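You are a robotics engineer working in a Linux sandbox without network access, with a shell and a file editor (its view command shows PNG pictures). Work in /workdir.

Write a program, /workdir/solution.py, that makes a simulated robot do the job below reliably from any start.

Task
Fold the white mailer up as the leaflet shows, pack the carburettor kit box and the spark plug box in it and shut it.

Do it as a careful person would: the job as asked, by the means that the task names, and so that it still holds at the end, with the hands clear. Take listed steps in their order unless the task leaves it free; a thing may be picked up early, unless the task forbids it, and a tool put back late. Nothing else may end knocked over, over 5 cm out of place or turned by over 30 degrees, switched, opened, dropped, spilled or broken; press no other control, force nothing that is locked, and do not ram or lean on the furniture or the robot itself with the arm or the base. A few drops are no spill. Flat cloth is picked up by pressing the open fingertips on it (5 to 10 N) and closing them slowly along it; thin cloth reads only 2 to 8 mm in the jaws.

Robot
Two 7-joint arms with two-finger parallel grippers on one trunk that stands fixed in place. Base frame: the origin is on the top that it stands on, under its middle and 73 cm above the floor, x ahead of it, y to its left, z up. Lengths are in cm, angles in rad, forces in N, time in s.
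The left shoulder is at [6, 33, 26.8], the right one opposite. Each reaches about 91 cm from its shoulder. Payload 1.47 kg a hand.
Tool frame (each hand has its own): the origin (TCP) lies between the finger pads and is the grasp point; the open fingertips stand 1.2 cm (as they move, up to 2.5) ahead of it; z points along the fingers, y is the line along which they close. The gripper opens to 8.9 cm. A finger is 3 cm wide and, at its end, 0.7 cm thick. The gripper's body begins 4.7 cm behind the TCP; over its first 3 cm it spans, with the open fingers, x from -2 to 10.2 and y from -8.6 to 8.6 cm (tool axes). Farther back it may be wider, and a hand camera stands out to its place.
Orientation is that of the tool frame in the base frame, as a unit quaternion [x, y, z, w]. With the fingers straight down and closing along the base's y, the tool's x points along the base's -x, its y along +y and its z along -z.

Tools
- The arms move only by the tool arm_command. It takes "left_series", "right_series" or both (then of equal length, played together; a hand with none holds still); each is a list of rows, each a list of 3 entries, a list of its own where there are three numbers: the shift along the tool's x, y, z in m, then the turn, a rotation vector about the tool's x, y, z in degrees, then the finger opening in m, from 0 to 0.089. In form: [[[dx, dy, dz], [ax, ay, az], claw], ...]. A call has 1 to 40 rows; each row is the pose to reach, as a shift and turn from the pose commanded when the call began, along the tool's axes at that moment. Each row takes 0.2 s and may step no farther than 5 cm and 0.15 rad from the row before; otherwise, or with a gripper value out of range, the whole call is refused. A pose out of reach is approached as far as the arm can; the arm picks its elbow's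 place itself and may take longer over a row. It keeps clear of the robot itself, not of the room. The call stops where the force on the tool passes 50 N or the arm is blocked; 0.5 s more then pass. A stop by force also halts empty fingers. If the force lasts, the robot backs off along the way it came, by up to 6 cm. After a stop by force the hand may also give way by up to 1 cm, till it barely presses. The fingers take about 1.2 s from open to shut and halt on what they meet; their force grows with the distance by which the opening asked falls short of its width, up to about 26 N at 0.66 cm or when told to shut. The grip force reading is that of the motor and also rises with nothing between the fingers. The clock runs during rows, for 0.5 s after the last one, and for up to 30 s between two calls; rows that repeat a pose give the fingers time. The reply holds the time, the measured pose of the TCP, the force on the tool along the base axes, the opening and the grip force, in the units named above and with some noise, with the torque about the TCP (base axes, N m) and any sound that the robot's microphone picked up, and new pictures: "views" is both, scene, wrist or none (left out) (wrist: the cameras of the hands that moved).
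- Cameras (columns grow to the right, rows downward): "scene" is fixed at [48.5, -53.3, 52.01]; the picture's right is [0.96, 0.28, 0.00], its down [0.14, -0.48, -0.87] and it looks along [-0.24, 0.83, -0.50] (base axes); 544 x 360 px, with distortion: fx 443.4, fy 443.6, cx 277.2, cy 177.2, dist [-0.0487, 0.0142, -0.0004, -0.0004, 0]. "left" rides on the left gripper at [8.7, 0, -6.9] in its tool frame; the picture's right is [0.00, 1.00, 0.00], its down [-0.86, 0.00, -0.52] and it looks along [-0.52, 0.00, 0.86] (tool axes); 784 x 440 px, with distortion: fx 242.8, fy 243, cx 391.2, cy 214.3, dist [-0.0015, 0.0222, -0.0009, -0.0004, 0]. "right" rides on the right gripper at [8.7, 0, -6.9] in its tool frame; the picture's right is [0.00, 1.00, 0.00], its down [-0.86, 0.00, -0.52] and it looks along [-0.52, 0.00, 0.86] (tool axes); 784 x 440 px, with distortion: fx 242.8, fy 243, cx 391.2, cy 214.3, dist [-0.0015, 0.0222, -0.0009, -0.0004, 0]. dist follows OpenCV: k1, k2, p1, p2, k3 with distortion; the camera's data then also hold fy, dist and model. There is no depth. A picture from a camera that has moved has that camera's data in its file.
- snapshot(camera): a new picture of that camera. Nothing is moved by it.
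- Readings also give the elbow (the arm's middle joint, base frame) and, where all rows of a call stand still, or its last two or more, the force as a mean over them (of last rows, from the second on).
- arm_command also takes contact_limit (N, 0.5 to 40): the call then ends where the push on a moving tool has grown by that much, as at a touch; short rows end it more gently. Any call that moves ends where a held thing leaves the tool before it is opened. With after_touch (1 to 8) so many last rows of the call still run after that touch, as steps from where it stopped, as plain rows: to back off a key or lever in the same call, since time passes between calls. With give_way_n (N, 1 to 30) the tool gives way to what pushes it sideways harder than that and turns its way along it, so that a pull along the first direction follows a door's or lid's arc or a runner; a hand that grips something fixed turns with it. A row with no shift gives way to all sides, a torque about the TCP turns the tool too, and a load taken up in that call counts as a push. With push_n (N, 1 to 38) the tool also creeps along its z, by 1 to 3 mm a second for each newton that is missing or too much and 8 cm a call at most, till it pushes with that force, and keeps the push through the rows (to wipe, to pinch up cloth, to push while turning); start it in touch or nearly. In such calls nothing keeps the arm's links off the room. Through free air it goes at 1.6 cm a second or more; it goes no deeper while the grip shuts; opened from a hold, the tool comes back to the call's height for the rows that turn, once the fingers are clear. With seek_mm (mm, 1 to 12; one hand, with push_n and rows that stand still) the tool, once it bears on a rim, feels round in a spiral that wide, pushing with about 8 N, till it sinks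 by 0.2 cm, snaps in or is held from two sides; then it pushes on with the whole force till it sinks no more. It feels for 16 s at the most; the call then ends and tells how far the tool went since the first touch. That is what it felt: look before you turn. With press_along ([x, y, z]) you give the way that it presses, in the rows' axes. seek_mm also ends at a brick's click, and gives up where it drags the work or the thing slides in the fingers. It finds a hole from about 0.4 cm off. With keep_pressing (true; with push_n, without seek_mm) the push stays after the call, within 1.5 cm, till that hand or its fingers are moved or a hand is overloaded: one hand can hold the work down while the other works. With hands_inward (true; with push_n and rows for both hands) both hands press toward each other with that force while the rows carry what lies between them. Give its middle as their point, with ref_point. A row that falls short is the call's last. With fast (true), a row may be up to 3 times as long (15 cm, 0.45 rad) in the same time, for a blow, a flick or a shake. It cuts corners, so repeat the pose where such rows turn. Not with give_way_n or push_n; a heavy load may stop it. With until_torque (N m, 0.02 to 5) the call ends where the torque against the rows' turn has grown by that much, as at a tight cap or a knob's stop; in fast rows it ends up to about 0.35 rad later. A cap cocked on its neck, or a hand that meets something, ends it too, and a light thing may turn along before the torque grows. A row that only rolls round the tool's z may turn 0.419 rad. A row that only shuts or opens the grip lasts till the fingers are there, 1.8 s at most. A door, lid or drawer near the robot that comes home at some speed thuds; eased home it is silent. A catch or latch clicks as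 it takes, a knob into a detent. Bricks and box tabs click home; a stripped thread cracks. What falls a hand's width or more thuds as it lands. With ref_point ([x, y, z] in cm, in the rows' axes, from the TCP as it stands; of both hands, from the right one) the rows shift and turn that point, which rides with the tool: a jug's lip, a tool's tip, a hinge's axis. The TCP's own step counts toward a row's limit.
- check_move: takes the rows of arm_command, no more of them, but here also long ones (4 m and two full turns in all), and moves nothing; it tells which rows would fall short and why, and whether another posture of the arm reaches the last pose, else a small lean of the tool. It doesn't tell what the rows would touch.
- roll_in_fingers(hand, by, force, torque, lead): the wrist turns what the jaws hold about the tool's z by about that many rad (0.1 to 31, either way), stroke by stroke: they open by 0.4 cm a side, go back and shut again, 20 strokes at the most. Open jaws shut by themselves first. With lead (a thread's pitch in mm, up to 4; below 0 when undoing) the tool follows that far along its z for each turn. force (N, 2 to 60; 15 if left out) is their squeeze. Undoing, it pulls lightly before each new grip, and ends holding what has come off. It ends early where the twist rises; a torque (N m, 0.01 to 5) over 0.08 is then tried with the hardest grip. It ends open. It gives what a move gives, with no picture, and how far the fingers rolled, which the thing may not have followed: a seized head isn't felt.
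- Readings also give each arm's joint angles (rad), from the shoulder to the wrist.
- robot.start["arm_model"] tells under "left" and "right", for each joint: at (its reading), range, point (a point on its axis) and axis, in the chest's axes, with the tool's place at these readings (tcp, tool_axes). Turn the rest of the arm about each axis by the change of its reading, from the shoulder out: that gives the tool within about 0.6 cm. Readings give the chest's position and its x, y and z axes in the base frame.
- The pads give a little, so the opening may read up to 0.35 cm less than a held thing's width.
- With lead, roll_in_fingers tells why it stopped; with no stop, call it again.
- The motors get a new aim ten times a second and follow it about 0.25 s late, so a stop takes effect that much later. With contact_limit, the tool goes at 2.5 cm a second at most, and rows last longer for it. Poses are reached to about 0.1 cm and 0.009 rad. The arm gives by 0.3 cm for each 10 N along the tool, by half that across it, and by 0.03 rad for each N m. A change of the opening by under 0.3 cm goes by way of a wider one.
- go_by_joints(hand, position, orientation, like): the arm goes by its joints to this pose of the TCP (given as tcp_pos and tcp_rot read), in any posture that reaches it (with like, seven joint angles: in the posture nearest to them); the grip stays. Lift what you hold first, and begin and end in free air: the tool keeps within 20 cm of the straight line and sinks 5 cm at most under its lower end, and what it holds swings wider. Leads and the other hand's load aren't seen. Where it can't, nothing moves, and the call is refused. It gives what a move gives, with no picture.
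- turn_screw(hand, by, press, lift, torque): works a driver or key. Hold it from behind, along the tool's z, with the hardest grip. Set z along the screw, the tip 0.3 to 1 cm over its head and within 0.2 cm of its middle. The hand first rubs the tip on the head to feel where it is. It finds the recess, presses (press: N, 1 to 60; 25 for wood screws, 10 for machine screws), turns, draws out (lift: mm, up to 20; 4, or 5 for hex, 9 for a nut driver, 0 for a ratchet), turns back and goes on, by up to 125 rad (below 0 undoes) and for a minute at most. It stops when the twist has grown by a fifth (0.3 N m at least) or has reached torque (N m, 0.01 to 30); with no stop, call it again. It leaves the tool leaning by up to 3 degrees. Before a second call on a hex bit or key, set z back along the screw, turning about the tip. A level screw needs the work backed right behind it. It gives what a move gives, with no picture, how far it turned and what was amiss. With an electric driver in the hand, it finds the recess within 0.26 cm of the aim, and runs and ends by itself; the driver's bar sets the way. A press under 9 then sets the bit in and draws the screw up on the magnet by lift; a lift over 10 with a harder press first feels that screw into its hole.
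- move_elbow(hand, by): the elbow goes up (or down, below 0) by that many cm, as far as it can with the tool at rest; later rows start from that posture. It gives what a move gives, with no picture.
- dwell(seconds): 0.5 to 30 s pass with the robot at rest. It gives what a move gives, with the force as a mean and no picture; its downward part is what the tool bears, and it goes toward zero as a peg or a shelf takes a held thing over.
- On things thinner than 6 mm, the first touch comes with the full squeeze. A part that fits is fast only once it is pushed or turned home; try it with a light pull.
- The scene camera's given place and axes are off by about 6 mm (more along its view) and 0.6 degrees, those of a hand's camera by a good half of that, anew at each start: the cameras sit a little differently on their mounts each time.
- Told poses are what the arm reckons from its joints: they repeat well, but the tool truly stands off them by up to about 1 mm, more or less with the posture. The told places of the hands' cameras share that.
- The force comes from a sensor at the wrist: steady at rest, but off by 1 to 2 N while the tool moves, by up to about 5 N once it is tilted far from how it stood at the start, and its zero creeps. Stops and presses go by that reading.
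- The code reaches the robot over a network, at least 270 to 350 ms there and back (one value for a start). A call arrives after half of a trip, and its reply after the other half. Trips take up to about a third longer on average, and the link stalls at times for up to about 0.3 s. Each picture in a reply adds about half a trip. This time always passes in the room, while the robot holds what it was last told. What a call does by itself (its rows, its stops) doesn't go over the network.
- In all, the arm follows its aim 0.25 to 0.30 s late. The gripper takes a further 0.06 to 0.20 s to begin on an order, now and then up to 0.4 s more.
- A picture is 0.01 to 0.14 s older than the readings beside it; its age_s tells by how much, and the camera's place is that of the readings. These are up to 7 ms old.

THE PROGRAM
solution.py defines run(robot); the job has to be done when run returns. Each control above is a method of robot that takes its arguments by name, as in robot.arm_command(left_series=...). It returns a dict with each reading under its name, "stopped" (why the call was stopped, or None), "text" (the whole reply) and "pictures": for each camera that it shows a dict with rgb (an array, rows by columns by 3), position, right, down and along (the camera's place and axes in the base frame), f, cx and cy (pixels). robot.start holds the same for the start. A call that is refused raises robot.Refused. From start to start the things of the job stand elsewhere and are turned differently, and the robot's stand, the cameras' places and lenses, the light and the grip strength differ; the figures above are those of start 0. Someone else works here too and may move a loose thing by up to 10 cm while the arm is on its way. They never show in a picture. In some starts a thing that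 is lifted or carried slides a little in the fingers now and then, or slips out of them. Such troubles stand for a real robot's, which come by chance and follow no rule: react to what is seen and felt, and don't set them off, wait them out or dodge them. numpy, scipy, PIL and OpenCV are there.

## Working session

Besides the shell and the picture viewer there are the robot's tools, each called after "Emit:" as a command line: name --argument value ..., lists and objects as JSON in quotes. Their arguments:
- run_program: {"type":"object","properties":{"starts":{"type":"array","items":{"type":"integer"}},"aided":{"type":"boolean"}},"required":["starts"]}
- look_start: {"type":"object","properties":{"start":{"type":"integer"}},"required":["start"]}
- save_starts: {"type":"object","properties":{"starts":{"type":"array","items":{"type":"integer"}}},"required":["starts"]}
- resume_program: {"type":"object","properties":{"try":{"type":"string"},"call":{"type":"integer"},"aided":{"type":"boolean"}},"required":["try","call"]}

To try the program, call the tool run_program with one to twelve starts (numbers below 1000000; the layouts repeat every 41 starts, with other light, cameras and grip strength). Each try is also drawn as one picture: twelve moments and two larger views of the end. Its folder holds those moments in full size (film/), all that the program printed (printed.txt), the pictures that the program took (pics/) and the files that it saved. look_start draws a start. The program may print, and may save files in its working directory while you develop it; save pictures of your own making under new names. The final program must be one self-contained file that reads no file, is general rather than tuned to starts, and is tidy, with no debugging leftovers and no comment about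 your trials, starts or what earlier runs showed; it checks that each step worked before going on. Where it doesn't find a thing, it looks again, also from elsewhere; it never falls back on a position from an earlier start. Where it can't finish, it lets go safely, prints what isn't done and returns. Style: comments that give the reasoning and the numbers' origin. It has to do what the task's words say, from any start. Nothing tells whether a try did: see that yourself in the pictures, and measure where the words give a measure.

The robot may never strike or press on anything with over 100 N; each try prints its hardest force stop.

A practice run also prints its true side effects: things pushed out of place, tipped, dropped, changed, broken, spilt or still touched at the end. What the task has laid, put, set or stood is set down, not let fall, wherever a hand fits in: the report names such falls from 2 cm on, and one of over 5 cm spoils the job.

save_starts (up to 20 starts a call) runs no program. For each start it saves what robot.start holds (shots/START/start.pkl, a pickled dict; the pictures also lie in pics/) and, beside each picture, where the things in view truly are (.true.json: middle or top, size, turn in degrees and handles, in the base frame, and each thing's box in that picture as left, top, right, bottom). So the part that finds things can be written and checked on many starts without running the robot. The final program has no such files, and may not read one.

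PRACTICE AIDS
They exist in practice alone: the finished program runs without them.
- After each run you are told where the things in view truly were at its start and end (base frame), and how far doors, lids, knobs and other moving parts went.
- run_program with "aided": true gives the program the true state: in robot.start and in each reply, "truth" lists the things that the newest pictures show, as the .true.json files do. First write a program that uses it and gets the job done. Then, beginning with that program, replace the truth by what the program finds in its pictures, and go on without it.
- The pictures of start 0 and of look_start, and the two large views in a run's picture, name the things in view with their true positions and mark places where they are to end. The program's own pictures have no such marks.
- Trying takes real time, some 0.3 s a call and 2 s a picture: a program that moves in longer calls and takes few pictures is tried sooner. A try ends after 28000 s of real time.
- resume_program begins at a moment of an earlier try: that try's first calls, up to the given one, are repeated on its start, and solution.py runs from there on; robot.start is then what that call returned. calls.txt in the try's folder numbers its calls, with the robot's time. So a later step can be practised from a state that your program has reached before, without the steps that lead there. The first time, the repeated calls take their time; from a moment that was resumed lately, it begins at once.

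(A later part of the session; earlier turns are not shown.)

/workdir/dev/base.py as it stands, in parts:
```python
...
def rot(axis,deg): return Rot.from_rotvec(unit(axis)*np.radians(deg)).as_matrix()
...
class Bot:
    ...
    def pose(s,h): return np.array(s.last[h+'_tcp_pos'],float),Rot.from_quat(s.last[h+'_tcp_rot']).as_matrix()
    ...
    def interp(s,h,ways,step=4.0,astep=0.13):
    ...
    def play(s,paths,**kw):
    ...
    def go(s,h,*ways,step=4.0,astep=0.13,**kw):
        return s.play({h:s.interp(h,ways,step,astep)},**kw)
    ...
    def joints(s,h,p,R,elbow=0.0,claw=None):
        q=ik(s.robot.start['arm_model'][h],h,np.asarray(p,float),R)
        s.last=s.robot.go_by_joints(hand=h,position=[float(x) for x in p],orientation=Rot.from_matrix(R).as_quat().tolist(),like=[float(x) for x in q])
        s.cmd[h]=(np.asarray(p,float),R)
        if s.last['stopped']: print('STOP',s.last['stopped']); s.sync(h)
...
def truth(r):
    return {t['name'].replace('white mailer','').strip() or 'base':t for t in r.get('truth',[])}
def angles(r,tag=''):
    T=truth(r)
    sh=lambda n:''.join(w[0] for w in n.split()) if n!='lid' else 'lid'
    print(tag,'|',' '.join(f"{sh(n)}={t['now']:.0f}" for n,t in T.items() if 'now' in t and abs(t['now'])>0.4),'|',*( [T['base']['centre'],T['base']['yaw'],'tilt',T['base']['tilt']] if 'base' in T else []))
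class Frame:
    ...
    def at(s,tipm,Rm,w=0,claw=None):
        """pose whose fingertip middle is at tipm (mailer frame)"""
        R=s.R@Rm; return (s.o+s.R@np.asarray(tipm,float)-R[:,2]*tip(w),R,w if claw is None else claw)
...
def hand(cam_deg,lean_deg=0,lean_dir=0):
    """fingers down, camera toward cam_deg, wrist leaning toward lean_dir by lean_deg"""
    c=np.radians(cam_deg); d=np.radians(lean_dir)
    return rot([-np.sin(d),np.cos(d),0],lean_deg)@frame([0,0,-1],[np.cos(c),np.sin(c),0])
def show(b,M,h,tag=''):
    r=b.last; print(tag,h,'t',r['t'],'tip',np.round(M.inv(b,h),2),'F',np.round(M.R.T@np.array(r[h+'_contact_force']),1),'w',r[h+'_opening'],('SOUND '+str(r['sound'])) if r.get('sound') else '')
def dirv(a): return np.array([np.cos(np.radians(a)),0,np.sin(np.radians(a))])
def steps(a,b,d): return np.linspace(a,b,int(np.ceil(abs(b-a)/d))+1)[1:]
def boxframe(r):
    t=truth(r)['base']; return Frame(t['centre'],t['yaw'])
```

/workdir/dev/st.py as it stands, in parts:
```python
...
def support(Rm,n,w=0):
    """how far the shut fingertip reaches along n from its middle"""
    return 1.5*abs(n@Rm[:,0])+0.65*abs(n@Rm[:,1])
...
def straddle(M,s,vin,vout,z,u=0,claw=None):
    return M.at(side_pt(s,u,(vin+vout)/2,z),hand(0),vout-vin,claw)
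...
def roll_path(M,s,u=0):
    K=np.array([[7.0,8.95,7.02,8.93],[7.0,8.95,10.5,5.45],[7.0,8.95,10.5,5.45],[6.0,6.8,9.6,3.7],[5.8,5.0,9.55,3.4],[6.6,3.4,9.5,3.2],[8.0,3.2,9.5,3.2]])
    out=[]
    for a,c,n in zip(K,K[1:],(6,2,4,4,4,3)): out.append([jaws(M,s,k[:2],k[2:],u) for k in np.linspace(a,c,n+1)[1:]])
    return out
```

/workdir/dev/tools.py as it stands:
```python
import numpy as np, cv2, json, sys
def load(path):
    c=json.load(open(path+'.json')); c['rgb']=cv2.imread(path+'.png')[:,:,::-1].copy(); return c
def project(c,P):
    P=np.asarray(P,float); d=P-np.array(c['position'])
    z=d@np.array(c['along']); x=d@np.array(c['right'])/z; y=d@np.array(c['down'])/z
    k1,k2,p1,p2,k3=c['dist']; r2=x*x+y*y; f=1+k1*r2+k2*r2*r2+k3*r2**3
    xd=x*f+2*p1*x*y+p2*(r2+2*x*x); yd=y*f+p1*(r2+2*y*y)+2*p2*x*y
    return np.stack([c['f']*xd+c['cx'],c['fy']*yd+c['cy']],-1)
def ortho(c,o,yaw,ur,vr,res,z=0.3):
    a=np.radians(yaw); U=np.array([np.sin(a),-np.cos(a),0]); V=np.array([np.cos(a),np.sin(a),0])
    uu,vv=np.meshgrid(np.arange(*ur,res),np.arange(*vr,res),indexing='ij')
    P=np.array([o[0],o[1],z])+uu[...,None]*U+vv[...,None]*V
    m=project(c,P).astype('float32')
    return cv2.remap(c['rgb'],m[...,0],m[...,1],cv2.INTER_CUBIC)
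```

Emit:
resume_program --try "029_start13" --call 41 --aided true

```text
start 13: the program ran to its end; ended at 111 s after 5 calls; force stops 0; side effects: mailer front is still touched; picture: runs/030_start13/film.png
truly, at the start (base frame, cm): white mailer middle [30.9, 1.8, 0.2], turned 87.0 degrees; carburettor kit box middle [17.1, 23.5, 0.9], turned 7.0 degrees; white mailer inside top [30.5, 1.8, 0.3], turned 87.0 degrees; spark plug box middle [11.0, -16.7, 1.1], turned 167.0 degrees; white mailer left front ear middle [38.3, -9.9, 0.2], turned to -0.0 degrees (shut 90.0, open 0.0); white mailer left outer wall middle [30.1, -10.7, 0.2], turned to -0.0 degrees (shut 90.0, open 0.0); white mailer left wall top middle [29.9, -14.1, 0.2], turned to -0.0 degrees (shut 90.0, open 0.0); white mailer left inner wall middle [29.7, -17.5, 0.2], turned to -0.0 degrees (shut 90.0, open 0.0); white mailer front wall middle [39.1, 1.3, 0.2], turned to -0.0 degrees (shut 90.0, open 0.0); white mailer right inner wall middle [32.0, 21.2, 0.2], turned to -0.0 degrees (shut 90.0, open 0.0); white mailer left back ear middle [22.1, -9.0, 0.2], turned to 0.0 degrees (shut 90.0, open 0.0); white mailer right wall top middle [31.8, 17.8, 0.2], turned to -0.0 degrees (shut 90.0, open 0.0); white mailer right front ear middle [39.6, 12.6, 0.2], turned to -0.0 degrees (shut 90.0, open 0.0); white mailer right outer wall middle [31.6, 14.3, 0.2], turned to -0.0 degrees (shut 90.0, open 0.0); white mailer back wall middle [22.6, 2.3, 0.2], turned to -0.0 degrees (shut 90.0, open 0.0); white mailer right back ear middle [23.4, 13.5, 0.2], turned to 0.0 degrees (shut 90.0, open 0.0)
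truly, at the end (base frame, cm): white mailer middle [32.0, -1.8, 0.2], turned 70.0 degrees; carburettor kit box middle [17.1, 23.5, 0.9], turned 7.0 degrees; white mailer inside top [31.6, -1.6, 0.3], turned 70.0 degrees; spark plug box middle [11.0, -16.7, 1.1], turned 167.0 degrees; white mailer right inner wall middle [35.0, 6.3, 3.5], turned to 100.6 degrees (shut 90.0, open 0.0); white mailer right outer wall middle [35.2, 7.0, 3.3], turned to 89.7 degrees (shut 90.0, open 0.0); white mailer right front ear middle [37.8, 5.7, 3.1], turned to 89.5 degrees (shut 90.0, open 0.0); white mailer right wall top middle [35.1, 6.7, 6.5], turned to 78.6 degrees (shut 90.0, open 0.0); white mailer left front ear middle [32.9, -14.1, 3.2], turned to 0.1 degrees (shut 90.0, open 0.0); white mailer right back ear middle [29.6, 8.7, 3.8], turned to 89.2 degrees (shut 90.0, open 0.0); white mailer front wall middle [36.8, -3.5, 3.3], turned to 91.1 degrees (shut 90.0, open 0.0); white mailer left outer wall middle [27.7, -13.5, 0.2], turned to 0.7 degrees (shut 90.0, open 0.0); white mailer back wall middle [25.0, 0.8, 2.3], turned to 41.5 degrees (shut 90.0, open 0.0); white mailer left wall top middle [26.5, -16.8, 0.2], turned to 1.2 degrees (shut 90.0, open 0.0); white mailer left back ear middle [21.2, -9.8, 2.1], turned to 0.1 degrees (shut 90.0, open 0.0); white mailer right lid wing middle [22.8, 12.8, 7.6], turned to 0.3 degrees (shut 90.0, open 0.0)
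truly, parts that move: white mailer left front ear turns from 90 (shut) to 0 (open) degrees: -0 at the start, -0 to 0.1 on the way, 0.1 at the end; white mailer left outer wall turns from 90 (shut) to 0 (open) degrees: -0 at the start, -0 to 0.7 on the way, 0.7 at the end; white mailer left wall top turns from 90 (shut) to 0 (open) degrees: -0 at the start, -0 to 1.2 on the way, 1.2 at the end; white mailer left inner wall turns from 90 (shut) to 0 (open) degrees: -0 at the start, -0 to -0 on the way, -0 at the end; white mailer front wall turns from 90 (shut) to 0 (open) degrees: -0 at the start, -0 to 91.2 on the way, 91.1 at the end; white mailer right inner wall turns from 90 (shut) to 0 (open) degrees: -0 at the start, -0 to 109.1 on the way, 100.6 at the end; white mailer left back ear turns from 90 (shut) to 0 (open) degrees: 0 at the start, 0 to 0.1 on the way, 0.1 at the end; white mailer right wall top turns from 90 (shut) to 0 (open) degrees: -0 at the start, -0 to 99.7 on the way, 78.6 at the end
deep left t 104.5 tip [-0.08  7.88  0.71] F [-0.5  0.1  3.9] w 3.33 
 left t 105.9 tip [-0.05  8.64  0.73] F [-0.5 -1.7  3.5] w 1.76 
 | riw=98 row=89 rfe=89 rwt=74 rbe=89 fw=91 low=1 bw=42 lwt=1 | [32.0, -1.8, 0.2] 70.0 tilt 0
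[] 8.3
shut left t 107.5 tip [-0.03  9.02  0.72] F [0.2 1.1 4. ] w 0.93 
 | row=90 riw=109 rfe=90 rwt=71 rbe=90 fw=91 low=1 bw=42 lwt=1 | [32.0, -1.8, 0.2] 70.0 tilt 0
[] 21.6
lift left t 109.2 tip [-0.11  9.07  0.99] F [ 0.9  2.3 -3. ] w 0.93 
 | row=90 riw=109 rfe=90 rwt=71 rbe=90 fw=91 low=1 bw=42 lwt=1 | [32.0, -1.8, 0.3] 70.0 tilt 1
[] 21.1
opened left t 110.9 tip [-0.09  8.97  1.11] F [0.2 0.2 0.6] w 4.96 
 | riw=101 row=90 rfe=90 rwt=78 rbe=89 fw=91 low=1 bw=42 lwt=1 | [32.0, -1.8, 0.2] 70.0 tilt 0
[] 0.0
```

```bash
cd /workdir
cat > dev/e13.py <<'E'
def run(robot):
    b=Bot(robot); A='right'; B='left'; v=-5.3; b.claw[A]=0
    M=Frame([32,-1.8],70); s=1; H=hand(0,55,90)
    b.go(B,straddle(M,s,6.5,11.5,9),M.at([-3,17,9],hand(0,30,90)),M.at([-9.7,16,1.6],H),M.at([-9.7,7.2,1.6],H))
    def P(a):
        d=dirv(a)*[-1,1,1]; n=dirv(a-90)*[-1,1,1]
        return M.at(np.array([-5.15,7.2,.15])+4.5*d+n*(.15+support(H,n)),H)
    a0=42
    for a in (55,70,82,94):
        r=b.go(B,*[P(x) for x in steps(a0,a,5)],views='wrist',contact_limit=25); show(b,M,B,a); angles(r); a0=a
        if r['stopped']: break
    print(r['text'][:300],r.keys())
    r=b.go(B,M.at([-9.7,8,4],H),M.at([-9.7,17,4],H),views='wrist'); angles(r,'left')
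    p,R=b.cmd[A]
    r=b.go(A,(p,R,4),(None,),(p-8*R[:,2],R,4),views='both'); show(b,M,A,'left'); angles(r)
E
cat dev/base.py dev/st.py dev/e13.py > solution.py; tail -2 runs/030_start13/calls.txt
```

```text
45 109.2 s arm_command
46 110.9 s arm_command
```

Emit:
resume_program --try "030_start13" --call 46 --aided true

```text
start 13: the program ran to its end; ended at 126 s after 7 calls; force stops 0; side effects: none; picture: runs/031_start13/film.png
truly, at the start (base frame, cm): white mailer middle [30.9, 1.8, 0.2], turned 87.0 degrees; carburettor kit box middle [17.1, 23.5, 0.9], turned 7.0 degrees; white mailer inside top [30.5, 1.8, 0.3], turned 87.0 degrees; spark plug box middle [11.0, -16.7, 1.1], turned 167.0 degrees; white mailer left front ear middle [38.3, -9.9, 0.2], turned to -0.0 degrees (shut 90.0, open 0.0); white mailer left outer wall middle [30.1, -10.7, 0.2], turned to -0.0 degrees (shut 90.0, open 0.0); white mailer left wall top middle [29.9, -14.1, 0.2], turned to -0.0 degrees (shut 90.0, open 0.0); white mailer left inner wall middle [29.7, -17.5, 0.2], turned to -0.0 degrees (shut 90.0, open 0.0); white mailer front wall middle [39.1, 1.3, 0.2], turned to -0.0 degrees (shut 90.0, open 0.0); white mailer right inner wall middle [32.0, 21.2, 0.2], turned to -0.0 degrees (shut 90.0, open 0.0); white mailer left back ear middle [22.1, -9.0, 0.2], turned to 0.0 degrees (shut 90.0, open 0.0); white mailer right wall top middle [31.8, 17.8, 0.2], turned to -0.0 degrees (shut 90.0, open 0.0); white mailer right front ear middle [39.6, 12.6, 0.2], turned to -0.0 degrees (shut 90.0, open 0.0); white mailer right outer wall middle [31.6, 14.3, 0.2], turned to -0.0 degrees (shut 90.0, open 0.0); white mailer back wall middle [22.6,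 2.3, 0.2], turned to -0.0 degrees (shut 90.0, open 0.0); white mailer right back ear middle [23.4, 13.5, 0.2], turned to 0.0 degrees (shut 90.0, open 0.0)
truly, at the end (base frame, cm): white mailer middle [31.5, -1.7, 0.2], turned 69.0 degrees; carburettor kit box middle [17.1, 23.5, 0.9], turned 7.0 degrees; white mailer inside top [31.2, -1.5, 0.3], turned 69.0 degrees; spark plug box middle [11.0, -16.7, 1.1], turned 167.0 degrees; white mailer right lid wing middle [22.6, 13.1, 7.5], turned to -1.2 degrees (shut 90.0, open 0.0); white mailer left front ear middle [32.7, -14.2, 3.1], turned to 0.0 degrees (shut 90.0, open 0.0); white mailer right back ear middle [29.3, 8.9, 3.8], turned to 89.1 degrees (shut 90.0, open 0.0); white mailer right outer wall middle [34.9, 7.1, 3.3], turned to 89.5 degrees (shut 90.0, open 0.0); white mailer right wall top middle [34.8, 6.8, 6.5], turned to 80.0 degrees (shut 90.0, open 0.0); white mailer right inner wall middle [34.7, 6.4, 3.5], turned to 99.2 degrees (shut 90.0, open 0.0); white mailer front wall middle [36.7, -3.7, 3.2], turned to 81.9 degrees (shut 90.0, open 0.0); white mailer left outer wall middle [27.0, -13.3, 0.2], turned to 0.5 degrees (shut 90.0, open 0.0); white mailer left wall top middle [25.8, -16.6, 0.2], turned to 1.1 degrees (shut 90.0, open 0.0); white mailer right front ear middle [37.9, 5.5, 3.4], turned to 89.4 degrees (shut 90.0, open 0.0); white mailer left inner wall middle [24.5, -19.7, 0.4], turned to 1.2 degrees (shut 90.0, open 0.0); white mailer left back ear middle [20.6, -9.5, 2.1], turned to 0.1 degrees (shut 90.0, open 0.0)
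truly, parts that move: white mailer left front ear turns from 90 (shut) to 0 (open) degrees: -0 at the start, -0 to 0.1 on the way, 0 at the end; white mailer left outer wall turns from 90 (shut) to 0 (open) degrees: -0 at the start, -0 to 3.1 on the way, 0.5 at the end; white mailer left wall top turns from 90 (shut) to 0 (open) degrees: -0 at the start, -0 to 1.2 on the way, 1.1 at the end; white mailer left inner wall turns from 90 (shut) to 0 (open) degrees: -0 at the start, -0 to 1.2 on the way, 1.2 at the end; white mailer front wall turns from 90 (shut) to 0 (open) degrees: -0 at the start, -0 to 91.3 on the way, 81.9 at the end; white mailer right inner wall turns from 90 (shut) to 0 (open) degrees: -0 at the start, -0 to 109.1 on the way, 99.2 at the end; white mailer left back ear turns from 90 (shut) to 0 (open) degrees: 0 at the start, 0 to 0.1 on the way, 0.1 at the end; white mailer right wall top turns from 90 (shut) to 0 (open) degrees: -0 at the start, -0 to 99.7 on the way, 80 at the end
55 left t 116.4 tip [-9.43  7.48  2.65] F [-7.8 10.8 -4.4] w 0.0 
 | rbe=89 rlw=0 fw=91 low=3 row=90 riw=100 bw=43 rwt=80 lwt=1 lid=-1 rfe=90 | [32.1, -2.1, 0.8] 70.0 tilt 3
70 left t 118.1 tip [-8.93  7.53  3.5 ] F [-11.1  12.4  -5.3] w 0.0 
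 | rbe=89 rlw=-1 fw=91 low=3 row=90 riw=100 bw=43 rwt=80 lwt=1 lid=-1 rfe=90 | [32.4, -2.2, 1.2] 69.0 tilt 6
82 left t 119.7 tip [-8.26  7.67  4.07] F [-16.2  16.9  -5.1] w 0.0 
 | rbe=89 rlw=-3 fw=91 low=3 row=90 riw=100 bw=43 rwt=80 lwt=1 lid=-1 rfe=90 | [32.8, -2.3, 1.5] 68.0 tilt 7
SHORT left [-0.7  0.9 -0.4]
94 left t 121.3 tip [-7.52  7.78  4.41] F [-20.4  20.4  -4.7] w 0.0 
 | rbe=89 rlw=-4 fw=91 low=3 row=90 riw=100 bw=43 rwt=80 lid=-1 lwt=1 rfe=90 | [33.2, -2.5, 1.7] 67.0 tilt 8
t: 121.3
left_tcp_pos: [28.3, 9.95, 5.78]
left_tcp_rot: [0.871, -0.153, -0.088, 0.458]
left_contact_force: [-12.2, 26.2, -4.7]
left_ft_torque: [-0.22, 0.0, -0.22]
left_opening: 0.0
left_finger_force: 22.1
left_joint angles: [2.574, -0.134, -2.318, 2.726, 1.204, 0.953, -1.143]
left_elbow: [14.31, 33. dict_keys(['stopped', 'text', 't', 'left_tcp_pos', 'left_tcp_rot', 'left_contact_force', 'left_ft_torque', 'left_opening', 'left_finger_force', 'left_joint angles', 'left_elbow', 'right_tcp_pos', 'right_tcp_rot', 'right_contact_force', 'right_ft_torque', 'right_opening', 'right_finger_force', 'right_joint angles', 'right_elbow', "left joints allow a turn about the tool's z of", 'chest position', 'chest axes', 'truth', 'pictures'])
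left | fw=91 low=3 rlw=-1 rbe=89 lwt=1 row=90 rwt=80 riw=100 bw=42 liw=1 | [32.1, -1.6, 0.6] 70.0 tilt 3
left right t 126.0 tip [ 4.99 -8.9  10.29] F [0.5 0.8 0.3] w 4.0 
 | rlw=-1 rbe=89 row=90 rwt=80 riw=99 fw=82 low=0 lwt=1 rfe=89 liw=1 | [31.5, -1.7, 0.2] 69.0 tilt 0
```

```bash
cd /workdir
cat > dev/e14.py <<'E'
def run(robot):
    b=Bot(robot); A='right'; B='left'; v=-5.3; b.claw[A]=0; b.claw[B]=0
    hb=np.array([-5.15,v,.15])
    def pinch(M,th,phi,w=0.3,claw=0,ln=25):
        return M.at(hb+10.3*dirv(th)+2.9*dirv(phi),rot([0,1,0],90-phi)@hand(90,ln,270),w,claw)
    M=Frame([32,-1.9],70); s=1; H=hand(0,45,90)
    def snd(r): 
        x=[l for l in r['text'].split('\n') if not l.startswith(('left','right','chest','t:','truth'))]
        if x: print([l[:100] for l in x][:3])
    b.go(A,pinch(M,0,62),pinch(M,0,69))
    P=roll_path(M,s)
    r=b.go(B,M.at([0,9.9,11],H),M.at([0,8.5,10],H),M.at([0,7,8.95],H),*sum(P[:5],[]),views='wrist'); show(b,M,B); angles(r)
    r=b.go(B,straddle(M,s,6.2,9.55,3.2),straddle(M,s,6.2,9.55,1.1),straddle(M,s,6.9,9.5,1.1),straddle(M,s,7.5,9.5,1.1),straddle(M,s,8.1,9.5,1.1),step=.7); snd(r)
    for ph in (69,75,80,85,91):
        if ph>69: r=b.go(A,pinch(M,0,ph),(None,)); show(b,M,A,ph); snd(r)
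        r=b.go(B,straddle(M,s,8.5,9.45,1.1,claw=0),(None,),straddle(M,s,8.5,9.45,.5,claw=0),(None,),views='wrist'); show(b,M,B,'shut'); angles(r); snd(r)
        r=b.go(B,straddle(M,s,7.7,9.6,.6),straddle(M,s,7.7,9.6,1.1),(None,),views='wrist'); angles(r,'opened'); snd(r)
    r=b.go(B,straddle(M,s,7.7,9.9,8),M.at([0,9,8],hand(0)),(None,),M.at([0,9,6.7],hand(0)))
    r=b.go(B,M.at([0,9,6.0],hand(0)),(None,),step=.2,views='wrist'); show(b,M,B,'press'); angles(r); snd(r)
    r=b.go(B,M.at([0,9,8.0],hand(0)),views='wrist'); angles(r); snd(r)
E
cat dev/base.py dev/st.py dev/e14.py > solution.py
```

```text
(no output)
```

Emit:
resume_program --try "028_start13" --call 35 --aided true

```text
start 13: the program ran to its end; ended at 127 s after 20 calls; force stops 0; side effects: mailer front is still touched; mailer right inner is still touched; picture: runs/032_start13/film.png
truly, at the start (base frame, cm): white mailer middle [30.9, 1.8, 0.2], turned 87.0 degrees; carburettor kit box middle [17.1, 23.5, 0.9], turned 7.0 degrees; white mailer inside top [30.5, 1.8, 0.3], turned 87.0 degrees; spark plug box middle [11.0, -16.7, 1.1], turned 167.0 degrees; white mailer left front ear middle [38.3, -9.9, 0.2], turned to -0.0 degrees (shut 90.0, open 0.0); white mailer left outer wall middle [30.1, -10.7, 0.2], turned to -0.0 degrees (shut 90.0, open 0.0); white mailer left wall top middle [29.9, -14.1, 0.2], turned to -0.0 degrees (shut 90.0, open 0.0); white mailer left inner wall middle [29.7, -17.5, 0.2], turned to -0.0 degrees (shut 90.0, open 0.0); white mailer front wall middle [39.1, 1.3, 0.2], turned to -0.0 degrees (shut 90.0, open 0.0); white mailer right inner wall middle [32.0, 21.2, 0.2], turned to -0.0 degrees (shut 90.0, open 0.0); white mailer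 left back ear middle [22.1, -9.0, 0.2], turned to 0.0 degrees (shut 90.0, open 0.0); white mailer right wall top middle [31.8, 17.8, 0.2], turned to -0.0 degrees (shut 90.0, open 0.0); white mailer right front ear middle [39.6, 12.6, 0.2], turned to -0.0 degrees (shut 90.0, open 0.0); white mailer right outer wall middle [31.6, 14.3, 0.2], turned to -0.0 degrees (shut 90.0, open 0.0); white mailer back wall middle [22.6, 2.3, 0.2], turned to -0.0 degrees (shut 90.0, open 0.0); white mailer right back ear middle [23.4, 13.5, 0.2], turned to 0.0 degrees (shut 90.0, open 0.0)
truly, at the end (base frame, cm): white mailer middle [32.0, -1.7, 0.4], turned 70.0 degrees; carburettor kit box middle [17.1, 23.5, 0.9], turned 7.0 degrees; white mailer inside top [31.6, -1.6, 0.5], turned 70.0 degrees; spark plug box middle [11.0, -16.7, 1.1], turned 167.0 degrees; white mailer right inner wall middle [35.4, 8.0, 7.2], turned to 73.9 degrees (shut 90.0, open 0.0); white mailer left front ear middle [32.9, -14.1, 3.3], turned to -0.2 degrees (shut 90.0, open 0.0); white mailer right wall top middle [36.4, 10.7, 5.9], turned to 35.3 degrees (shut 90.0, open 0.0); white mailer front wall middle [36.8, -3.5, 3.6], turned to 89.6 degrees (shut 90.0, open 0.0); white mailer right front ear middle [37.8, 5.9, 3.6], turned to 85.9 degrees (shut 90.0, open 0.0); white mailer right outer wall middle [35.8, 8.9, 3.0], turned to 51.5 degrees (shut 90.0, open 0.0); white mailer right back ear middle [29.7, 9.7, 4.0], turned to 63.6 degrees (shut 90.0, open 0.0); white mailer left outer wall middle [27.7, -13.4, 0.2], turned to 1.0 degrees (shut 90.0, open 0.0); white mailer left wall top middle [26.5, -16.7, 0.3], turned to 1.1 degrees (shut 90.0, open 0.0); white mailer left back ear middle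 [21.2, -9.8, 2.1], turned to 0.1 degrees (shut 90.0, open 0.0); white mailer right lid wing middle [22.8, 12.7, 8.0], turned to 0.3 degrees (shut 90.0, open 0.0); white mailer back wall middle [24.9, 0.8, 2.4], turned to 43.0 degrees (shut 90.0, open 0.0)
truly, parts that move: white mailer left front ear turns from 90 (shut) to 0 (open) degrees: -0 at the start, -0.2 to 0.1 on the way, -0.2 at the end; white mailer left outer wall turns from 90 (shut) to 0 (open) degrees: -0 at the start, -0 to 2.7 on the way, 1 at the end; white mailer left wall top turns from 90 (shut) to 0 (open) degrees: -0 at the start, -0 to 1.9 on the way, 1.1 at the end; white mailer left inner wall turns from 90 (shut) to 0 (open) degrees: -0 at the start, -0 to 1.4 on the way, 1.2 at the end; white mailer front wall turns from 90 (shut) to 0 (open) degrees: -0 at the start, -0 to 90.5 on the way, 89.6 at the end; white mailer right inner wall turns from 90 (shut) to 0 (open) degrees: -0 at the start, -0 to 122.7 on the way, 73.9 at the end; white mailer left back ear turns from 90 (shut) to 0 (open) degrees: 0 at the start, 0 to 0.1 on the way, 0.1 at the end; white mailer right wall top turns from 90 (shut) to 0 (open) degrees: -0 at the start, -0 to 67.6 on the way, 35.3 at the end
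 left t 96.0 tip [-0.01  8.16  3.34] F [-0.6  1.5  4.2] w 2.75 
 | rwt=68 riw=83 row=88 rfe=89 rbe=88 fw=69 low=1 bw=43 lwt=1 liw=1 | [31.9, -1.9, 0.2] 71.0 tilt 0
shut left t 100.4 tip [0.01 9.07 1.08] F [-7.1  3.7 20.5] w 0.93 
 | riw=120 row=90 rwt=60 rfe=90 rbe=90 fw=68 low=1 bw=43 lwt=1 liw=1 | [31.9, -1.8, 0.2] 70.0 tilt 0
opened | riw=117 row=90 rwt=52 rfe=90 rbe=90 fw=68 low=1 bw=43 lwt=1 liw=1 | [31.9, -1.7, 0.2] 70.0 tilt 0
75 right t 103.5 tip [ 6.02 -5.3   3.23] F [4.3 2.  8.7] w 0.45 
shut left t 105.7 tip [0.   9.1  0.91] F [-3.1  2.8 13.7] w 0.93 
 | row=90 riw=122 rwt=58 rfe=90 rbe=90 fw=68 low=1 bw=43 lwt=1 liw=1 | [31.8, -1.7, 0.3] 70.0 tilt 1
opened | riw=117 row=90 rwt=52 rfe=90 rbe=90 fw=69 low=1 bw=43 lwt=1 liw=1 | [31.7, -1.6, 0.3] 70.0 tilt 2
80 right t 108.9 tip [ 5.85 -5.31  3.28] F [ 5.6  0.9 11. ] w 0.7 
shut left t 110.8 tip [-0.01  9.07  0.98] F [-6.6  2.5 18.2] w 0.93 
 | row=90 riw=122 rwt=57 rfe=90 rbe=90 fw=69 low=1 bw=43 lwt=1 | [31.6, -1.7, 0.3] 69.0 tilt 2
opened | riw=118 row=90 rwt=51 rfe=90 rbe=90 fw=69 low=1 bw=43 lwt=1 | [31.5, -1.6, 0.3] 70.0 tilt 2
85 right t 113.8 tip [ 5.68 -5.34  3.31] F [ 6.4  0.6 10.6] w 0.99 
shut left t 115.5 tip [-0.1   9.13  0.92] F [-5.   2.7 14.3] w 0.93 
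 | row=90 riw=122 rfe=90 rwt=57 rbe=90 fw=69 low=1 bw=43 lwt=1 | [31.4, -1.5, 0.3] 69.0 tilt 2
opened | riw=118 row=90 rfe=90 rwt=50 rbe=90 fw=69 low=1 bw=43 lwt=1 | [31.4, -1.5, 0.4] 70.0 tilt 2
91 right t 118.6 tip [ 5.5  -5.34  3.26] F [ 8.3 -1.4 14.3] w 1.41 
shut left t 120.4 tip [-0.12  9.15  0.81] F [-6.8  4.1 12.7] w 0.96 
 | row=90 riw=123 rfe=90 rwt=57 rbe=90 fw=70 low=1 bw=43 lwt=1 | [31.1, -1.4, 0.3] 69.0 tilt 2
opened | riw=118 row=90 rfe=90 rwt=50 fw=70 rbe=90 low=1 bw=43 lwt=1 liw=1 | [31.1, -1.3, 0.4] 69.0 tilt 2
press left t 125.8 tip [0.16 9.04 6.48] F [-4.6  2.7 15.9] w 0.0 
 | riw=80 rwt=39 rfe=87 row=56 fw=90 rbe=64 low=1 lwt=1 bw=43 | [31.9, -1.9, 0.2] 70.0 tilt 0
 | riw=74 rwt=35 fw=90 rfe=86 row=52 rbe=64 low=1 lwt=1 bw=43 | [32.0, -1.7, 0.4] 70.0 tilt 1
```

```bash
cd /workdir
python - <<'E'
import sys; sys.path.insert(0,'dev')
from tools import *
import glob
ims=[]
for s in range(41):
    f=glob.glob(f'shots/{s}/pics/*scene.png')[0][:-4]
    c=load(f); im=ortho(c,(0,0),90,(0,56),(-35,45),0.36,0.0)[:,:,::-1].copy()
    for x in (30,40): cv2.line(im,(0,int(x/.36)),(400,int(x/.36)),(0,0,255),1)
    cv2.line(im,(int(35/.36),0),(int(35/.36),400),(255,0,0),1)
    cv2.putText(im,str(s),(2,14),0,.5,(0,255,255),2); ims.append(im)
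ims.append(ims[0]*0)
cv2.imwrite('/tmp/m.png',np.vstack([np.hstack(ims[i:i+7]) for i in range(0,42,7)]))
E
```

```text
(no output)
```

View /tmp/m.png

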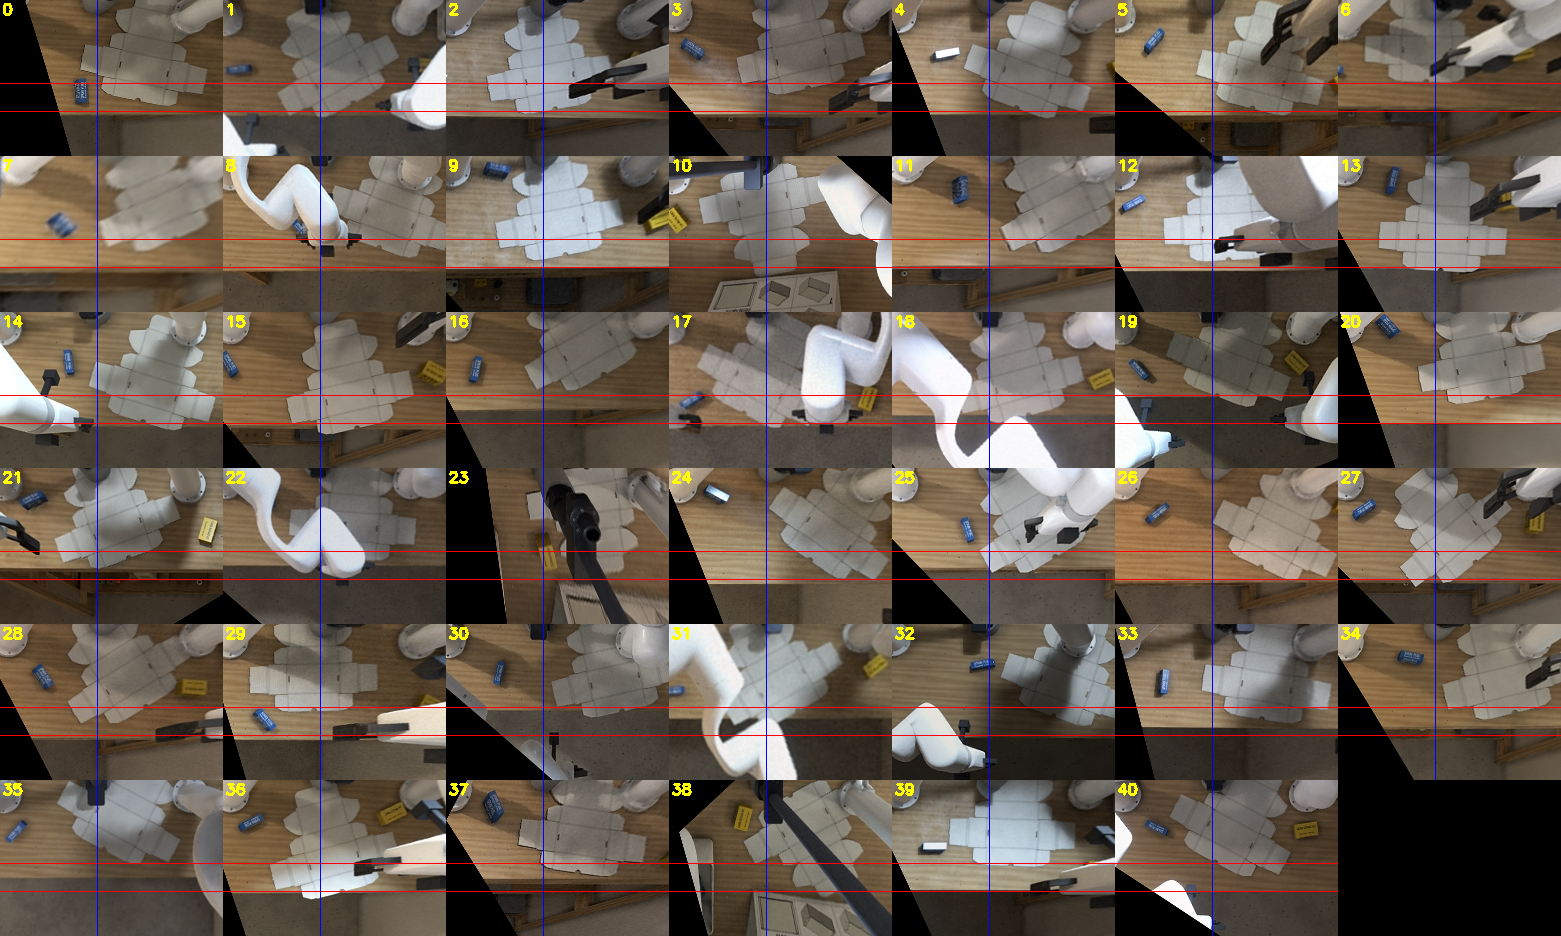

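```bash
cd /workdir
cat > dev/m.py <<'E'
HANDS={1:'left',-1:'right'}
HOME={s:(np.array([30.,36*s,24]),hand(0)) for s in(1,-1)}
STILL=(None,)
def see(b,tag='',cam='scene'):
    r=b.robot.snapshot(camera=cam); angles(r,tag); return r
def locate(b):
    for cam in('scene','left','right'):
        r=see(b,'locate',cam)
        if 'base' in truth(r): return boxframe(r)
def log(b,M,h,tag):
    show(b,M,h,tag); angles(b.last) if b.last.get('truth') and b.last.get('pictures') else 0
    x=[l[:90] for l in b.last['text'].split('\n') if not l.startswith(('left','right','chest','t:','truth','picture'))]
    if x: print('   ',x[:2])
def dwell(b,t): b.last=b.robot.dwell(seconds=t)
def force(b,M,h): return M.R.T@np.array(b.last[h+'_contact_force'])
def support(Rm,n): return 1.5*abs(n@Rm[:,0])+0.65*abs(n@Rm[:,1])
def back(pose,d,claw=None): return (pose[0]-d*pose[1][:,2],pose[1],pose[2] if claw is None else claw)
def raised(pose,d): return (pose[0]+d*Z,pose[1],pose[2])
def front_grip(M,th,phi,v=5.3,side=25,w=.3,claw=0,r=2.9):
    return M.at(np.array([-5.15,v,.15])+10.3*dirv(th)+r*dirv(phi),rot([0,1,0],90-phi)@hand(270,side,90),w,claw)
def outer_pad(M,c,lean,side=0,w=4.):
    return M.at(np.asarray(c)-dirv(-lean)*w/2,rot([0,1,0],lean)@hand(270,side,90),w)
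def between(M,N):
    ya=lambda F:np.degrees(np.arctan2(F.R[1,1],F.R[0,1]))
    a=ya(M); d=(ya(N)-a+180)%360-180; n=int(max(abs(d)/5,np.linalg.norm(N.o-M.o)/2))+1
    return [Frame(M.o+(N.o-M.o)*f,a+d*f) for f in np.linspace(0,1,n+1)[1:]]
def press(b,M,u,v,H):
    b.go('right',M.at([u,v,3],H),M.at([u,v,1.2],H),STILL)
    b.go('right',M.at([u,v,-.05],H),STILL,STILL,step=.3); log(b,M,'right','press')
SPREAD=Frame([31,-2],90)
def lift_front(b):
    A='left'; B='right'; v=-5
    for s,h in HANDS.items(): b.joints(h,*HOME[s])
    b.play({A:b.interp(A,[(None,None,4.)]),B:b.interp(B,[(None,None,0)])})
    M=locate(b); H=hand(90,3,180)
    b.go(B,M.at([-1.5,v,14],H)); press(b,M,-1.5,v,H)
    hinge=np.array([5.15,v,.12])
    b.go(A,outer_pad(M,[14,v,14],10),outer_pad(M,[12.4,v,3],10),outer_pad(M,[12.4,v,.7],10),STILL)
    rad=5.8
    b.go(A,outer_pad(M,[12.4,v,.16],10),STILL,outer_pad(M,hinge+rad*dirv(.4),10),STILL,STILL,step=.3); log(b,M,A,'push')
    t0=.4
    for t,lean in ((.4,10),(5,10),(12,10),(20,14),(28,25),(36,42)):
        N=force(b,M,A)@dirv(t0); r0=rad; rad=min(6.2,rad+np.clip((N-(12 if t<25 else 6))*.05,-.25,.25))
        b.go(A,*[outer_pad(M,hinge+(r0+(rad-r0)*min(1,2*f))*dirv(t0+(t-t0)*f),lean) for f in (.25,.5,.75,1)],step=.7,views='wrist' if t in(12,28,36) else None); log(b,M,A,f'{t} {rad:.2f}'); t0=t
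    b.go(A,outer_pad(M,hinge+4.6*dirv(32),42),front_grip(M,0,50,v,0,3,3),front_grip(M,0,50,v,0),STILL,step=1,views='wrist'); log(b,M,A,'grip')
    b.go(B,M.at([-1.5,v,12],H),(*HOME[-1],0))
    b.go(A,*[front_grip(F,0,50,v,0) for F in between(M,SPREAD)],front_grip(SPREAD,0,40,v,0),views='wrist'); log(b,SPREAD,A,'dragged')
def fold_back(b):
    A='left'; B='right'; M=SPREAD; H=hand(90,35,180)
    b.go(B,M.at([-9,-6,14],hand(60,15,180)),M.at([-9.5,-4,6],H)); press(b,M,-9.5,-4,H)
    b.go(A,front_grip(M,0,40,-5,0,4,4),STILL,outer_pad(M,[12.8,-5,1.6],45),outer_pad(M,[13.5,-5,3],45))
    M=locate(b)
    b.go(A,outer_pad(M,[13.5,5.3,3],45,25),outer_pad(M,[12.6,5.3,1.2],45,25))
    b.go(A,outer_pad(M,[9.8,5.3,1.2],45,25),front_grip(M,0,50,w=3,claw=3),front_grip(M,0,50),STILL,step=1,views='wrist'); log(b,M,A,'grip')
    b.go(A,*[front_grip(M,t,np.interp(t,[0,30,70,110],[50,50,70,105])) for t in steps(0,110,6)],views='wrist'); log(b,M,A,'swung'); log(b,M,B,'')
    dwell(b,10)
    b.go(A,*[front_grip(M,t,min(t,105)) for t in steps(110,90,6)])
    b.go(B,M.at([-13,-6,6],H),M.at([-12,-16,16],hand(60,15,180)),M.at([-2,-27,18],hand(0,10,0)))
    N=Frame([35.3,-2],90)
    b.go(A,*[front_grip(F,90,90) for F in between(M,N)],*[front_grip(N,t,max(t,55)) for t in steps(90,0,7)])
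    M=Frame([34,-2],90)
    b.go(A,front_grip(M,0,55),*[front_grip(M,0,p) for p in steps(55,138,7)],views='wrist'); log(b,M,A,'over')
    dwell(b,15)
    b.go(A,*[front_grip(M,0,p) for p in steps(138,88,7)],*[front_grip(F,0,88) for F in between(M,WORK[-1])],views='wrist'); log(b,WORK[-1],A,'work')
WORK={-1:Frame([30,2],110),1:Frame([30,-2],70)}
U=1.5
def pt(s,u,v,z): return np.array([u,s*v,z])
def ear_path(M,s,f,wall,along,top=138,d=3.3):
    H=hand(0,45,90*s); up=dirv(wall)*[f,1,1]; n=dirv(wall+90)*[f,1,1]; V=pt(s,0,1,0); o=pt(s,5.15*f,8.95,.15)+along*up
    out=[]
    for e in np.radians(np.r_[-12,steps(-12,top,14)]):
        E=np.cos(e)*V+np.sin(e)*n; N=np.sin(e)*V-np.cos(e)*n
        out.append(M.at(o+d*E+N*(0.15+support(H,N)),H))
    return out
def ears(b,s,front,rear):
    M=WORK[s]; h=HANDS[s]; H=hand(0,45,90*s)
    P=ear_path(M,s,-1,rear,3.6 if rear<70 else 2.6)
    b.go(h,M.at(pt(s,-6,19,12),H),M.at(pt(s,-9,17,4),H),*P,views='wrist'); log(b,M,h,'back ear'); dwell(b,5)
    Q=ear_path(M,s,1,front,2.6)
    b.go(h,*P[-2:-7:-1],M.at(pt(s,0,17,5),H),M.at(pt(s,9,17,4),H),*Q,views='wrist'); log(b,M,h,'front ear'); dwell(b,5)
    b.go(h,*Q[-2:-7:-1],M.at(pt(s,U,17,5),H),M.at(pt(s,U,26,7),H),M.at(pt(s,U,25,1.1),H))
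def rolled(M,pose,s,deg,v0):
    Q=M.R@rot([s,0,0],deg)@M.R.T; c=M.o+M.R@pt(s,0,v0,0)
    return (c+Q@(pose[0]-c),Q@pose[1],pose[2])
def jaws(M,s,pin,pout,claw=None):
    pin=np.array(pin,float); pout=np.array(pout,float); d=pout-pin; m=(pin+pout)/2
    return M.at(pt(s,U,*m),hand(0,np.degrees(np.arctan2(-d[1],d[0])),90*s),np.linalg.norm(d),claw)
def jaw_path(M,s,*keys):
    K=np.array(keys,float); out=[]
    for a,c in zip(K,K[1:]):
        out+=[jaws(M,s,k[:2],k[2:]) for k in np.linspace(a,c,int(np.abs(c-a).max()/.7)+2)[1:]]
    return out
def side_grip(M,s): return jaws(M,s,(8.5,.7),(9.45,.7),0)
def raise_side(b,s,hold,tilted):
    M=WORK[s]; h=HANDS[s]; o=HANDS[-s]; H=hand(0,45,90*s); up=[]
    b.go(o,hold,tilted,views='wrist'); log(b,M,o,'tilted')
    b.go(h,M.at(pt(s,U,21,1.1),H))
    for be in steps(5,90,9):
        a=np.radians(be); n=pt(s,0,np.sin(a),-np.cos(a))
        up.append(M.at(pt(s,U,9.3+11.5*np.cos(a),.15+11.5*np.sin(a))+n*(.15+support(H,n)),H))
    b.play({h:b.interp(h,up[:1]*3),o:b.interp(o,[hold])})
    b.go(h,*up[1:4],views='wrist'); log(b,M,h,'half')
    b.go(h,*up[4:],views='wrist'); log(b,M,h,'up')
def tip_over(b,s):
    M=WORK[s]; h=HANDS[s]; H=hand(0,45,90*s)
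    b.go(h,*[M.at(pt(s,U,*p),H) for p in((9.9,11),(8.5,10),(7,8.95))],*jaw_path(M,s,(7,8.95,7.02,8.93),(7,8.95,10.5,5.45)),STILL,views='wrist'); log(b,M,h,'tipped')
def latch(b,s):
    M=WORK[s]; h=HANDS[s]
    b.go(h,*jaw_path(M,s,(7,8.95,10.5,5.45),(6,6.8,9.6,3.7),(5.8,5,9.55,3.4),(6.2,3.2,9.55,3.2)),views='wrist'); log(b,M,h,'rolled')
    b.go(h,*jaw_path(M,s,(6.2,3.2,9.55,3.2),(6.2,.7,9.55,.7),(8.1,.7,9.5,.7)),side_grip(M,s),STILL,STILL,views='wrist'); log(b,M,h,'shut')
    b.go(h,jaws(M,s,(7,.7),(11,.7)),STILL,STILL,views='wrist'); log(b,M,h,'opened')
def first_side(b):
    s=-1; M=WORK[s]; A='left'
    ears(b,s,88,50)
    hold=front_grip(M,0,76)
    raise_side(b,s,hold,rolled(M,hold,s,6,-16))
    b.go(A,front_grip(M,0,83),front_grip(M,0,90))
    tip_over(b,s)
def first_latch(b):
    s=-1; M=WORK[s]; A='left'; H=hand(270)
    p=front_grip(M,0,89,w=2.5,claw=2.5)
    b.go(A,p,STILL,back(p,9),views='wrist'); log(b,M,A,'released')
    hook=lambda a:M.at(np.array([-6.2,-3,-1.7])+22*dirv(180-a),H)
    b.go(A,M.at([0,6,24],H),M.at([-23.2,-3,22],H),M.at([-23.2,-3,13.2],H),views='wrist'); log(b,M,A,'behind')
    b.go(A,*[hook(a) for a in steps(42,94,5)],views='both'); log(b,M,A,'upright')
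    latch(b,s)
    b.go(A,hook(85),raised(hook(82),5),M.at([-2,20,26],hand(330)),views='wrist'); log(b,M,A,'left')
def second_side(b):
    s=1; M=WORK[s]; B='right'
    b.go(B,side_grip(WORK[-1],-1),STILL,*[side_grip(F,-1) for F in between(WORK[-1],M)],views='wrist'); log(b,M,B,'turned')
    ears(b,s,84,84)
    hold=side_grip(M,-1)
    raise_side(b,s,hold,rolled(M,hold,s,5.5,-9.5))
    tip_over(b,s); latch(b,s)
    b.play({h:b.interp(h,[jaws(M,t,(7.5,.7),(10.5,.7)),STILL,jaws(M,t,(7.5,9),(10.5,9)),(*HOME[t],6)]) for t,h in HANDS.items()},views='scene'); log(b,M,B,'tray')
E
cat > dev/mk.sh <<'E'
#!/bin/bash
# usage: mk.sh stage...
cd /workdir; cat dev/base.py dev/m.py > solution.py
cat >> solution.py <<F
def run(robot):
    b=Bot(robot)
    for h in('left','right'):
        if b.claw[h]<1.3 and b.last[h+'_finger_force']>12: b.claw[h]=0
    for f in [$(IFS=,; echo "$*")]: print('==',f.__name__,b.last['t']); f(b)
F
python -c "import ast;ast.parse(open('/workdir/solution.py').read())"
E
chmod +x dev/mk.sh; dev/mk.sh lift_front fold_back first_side first_latch
```

```text
(no output)
```

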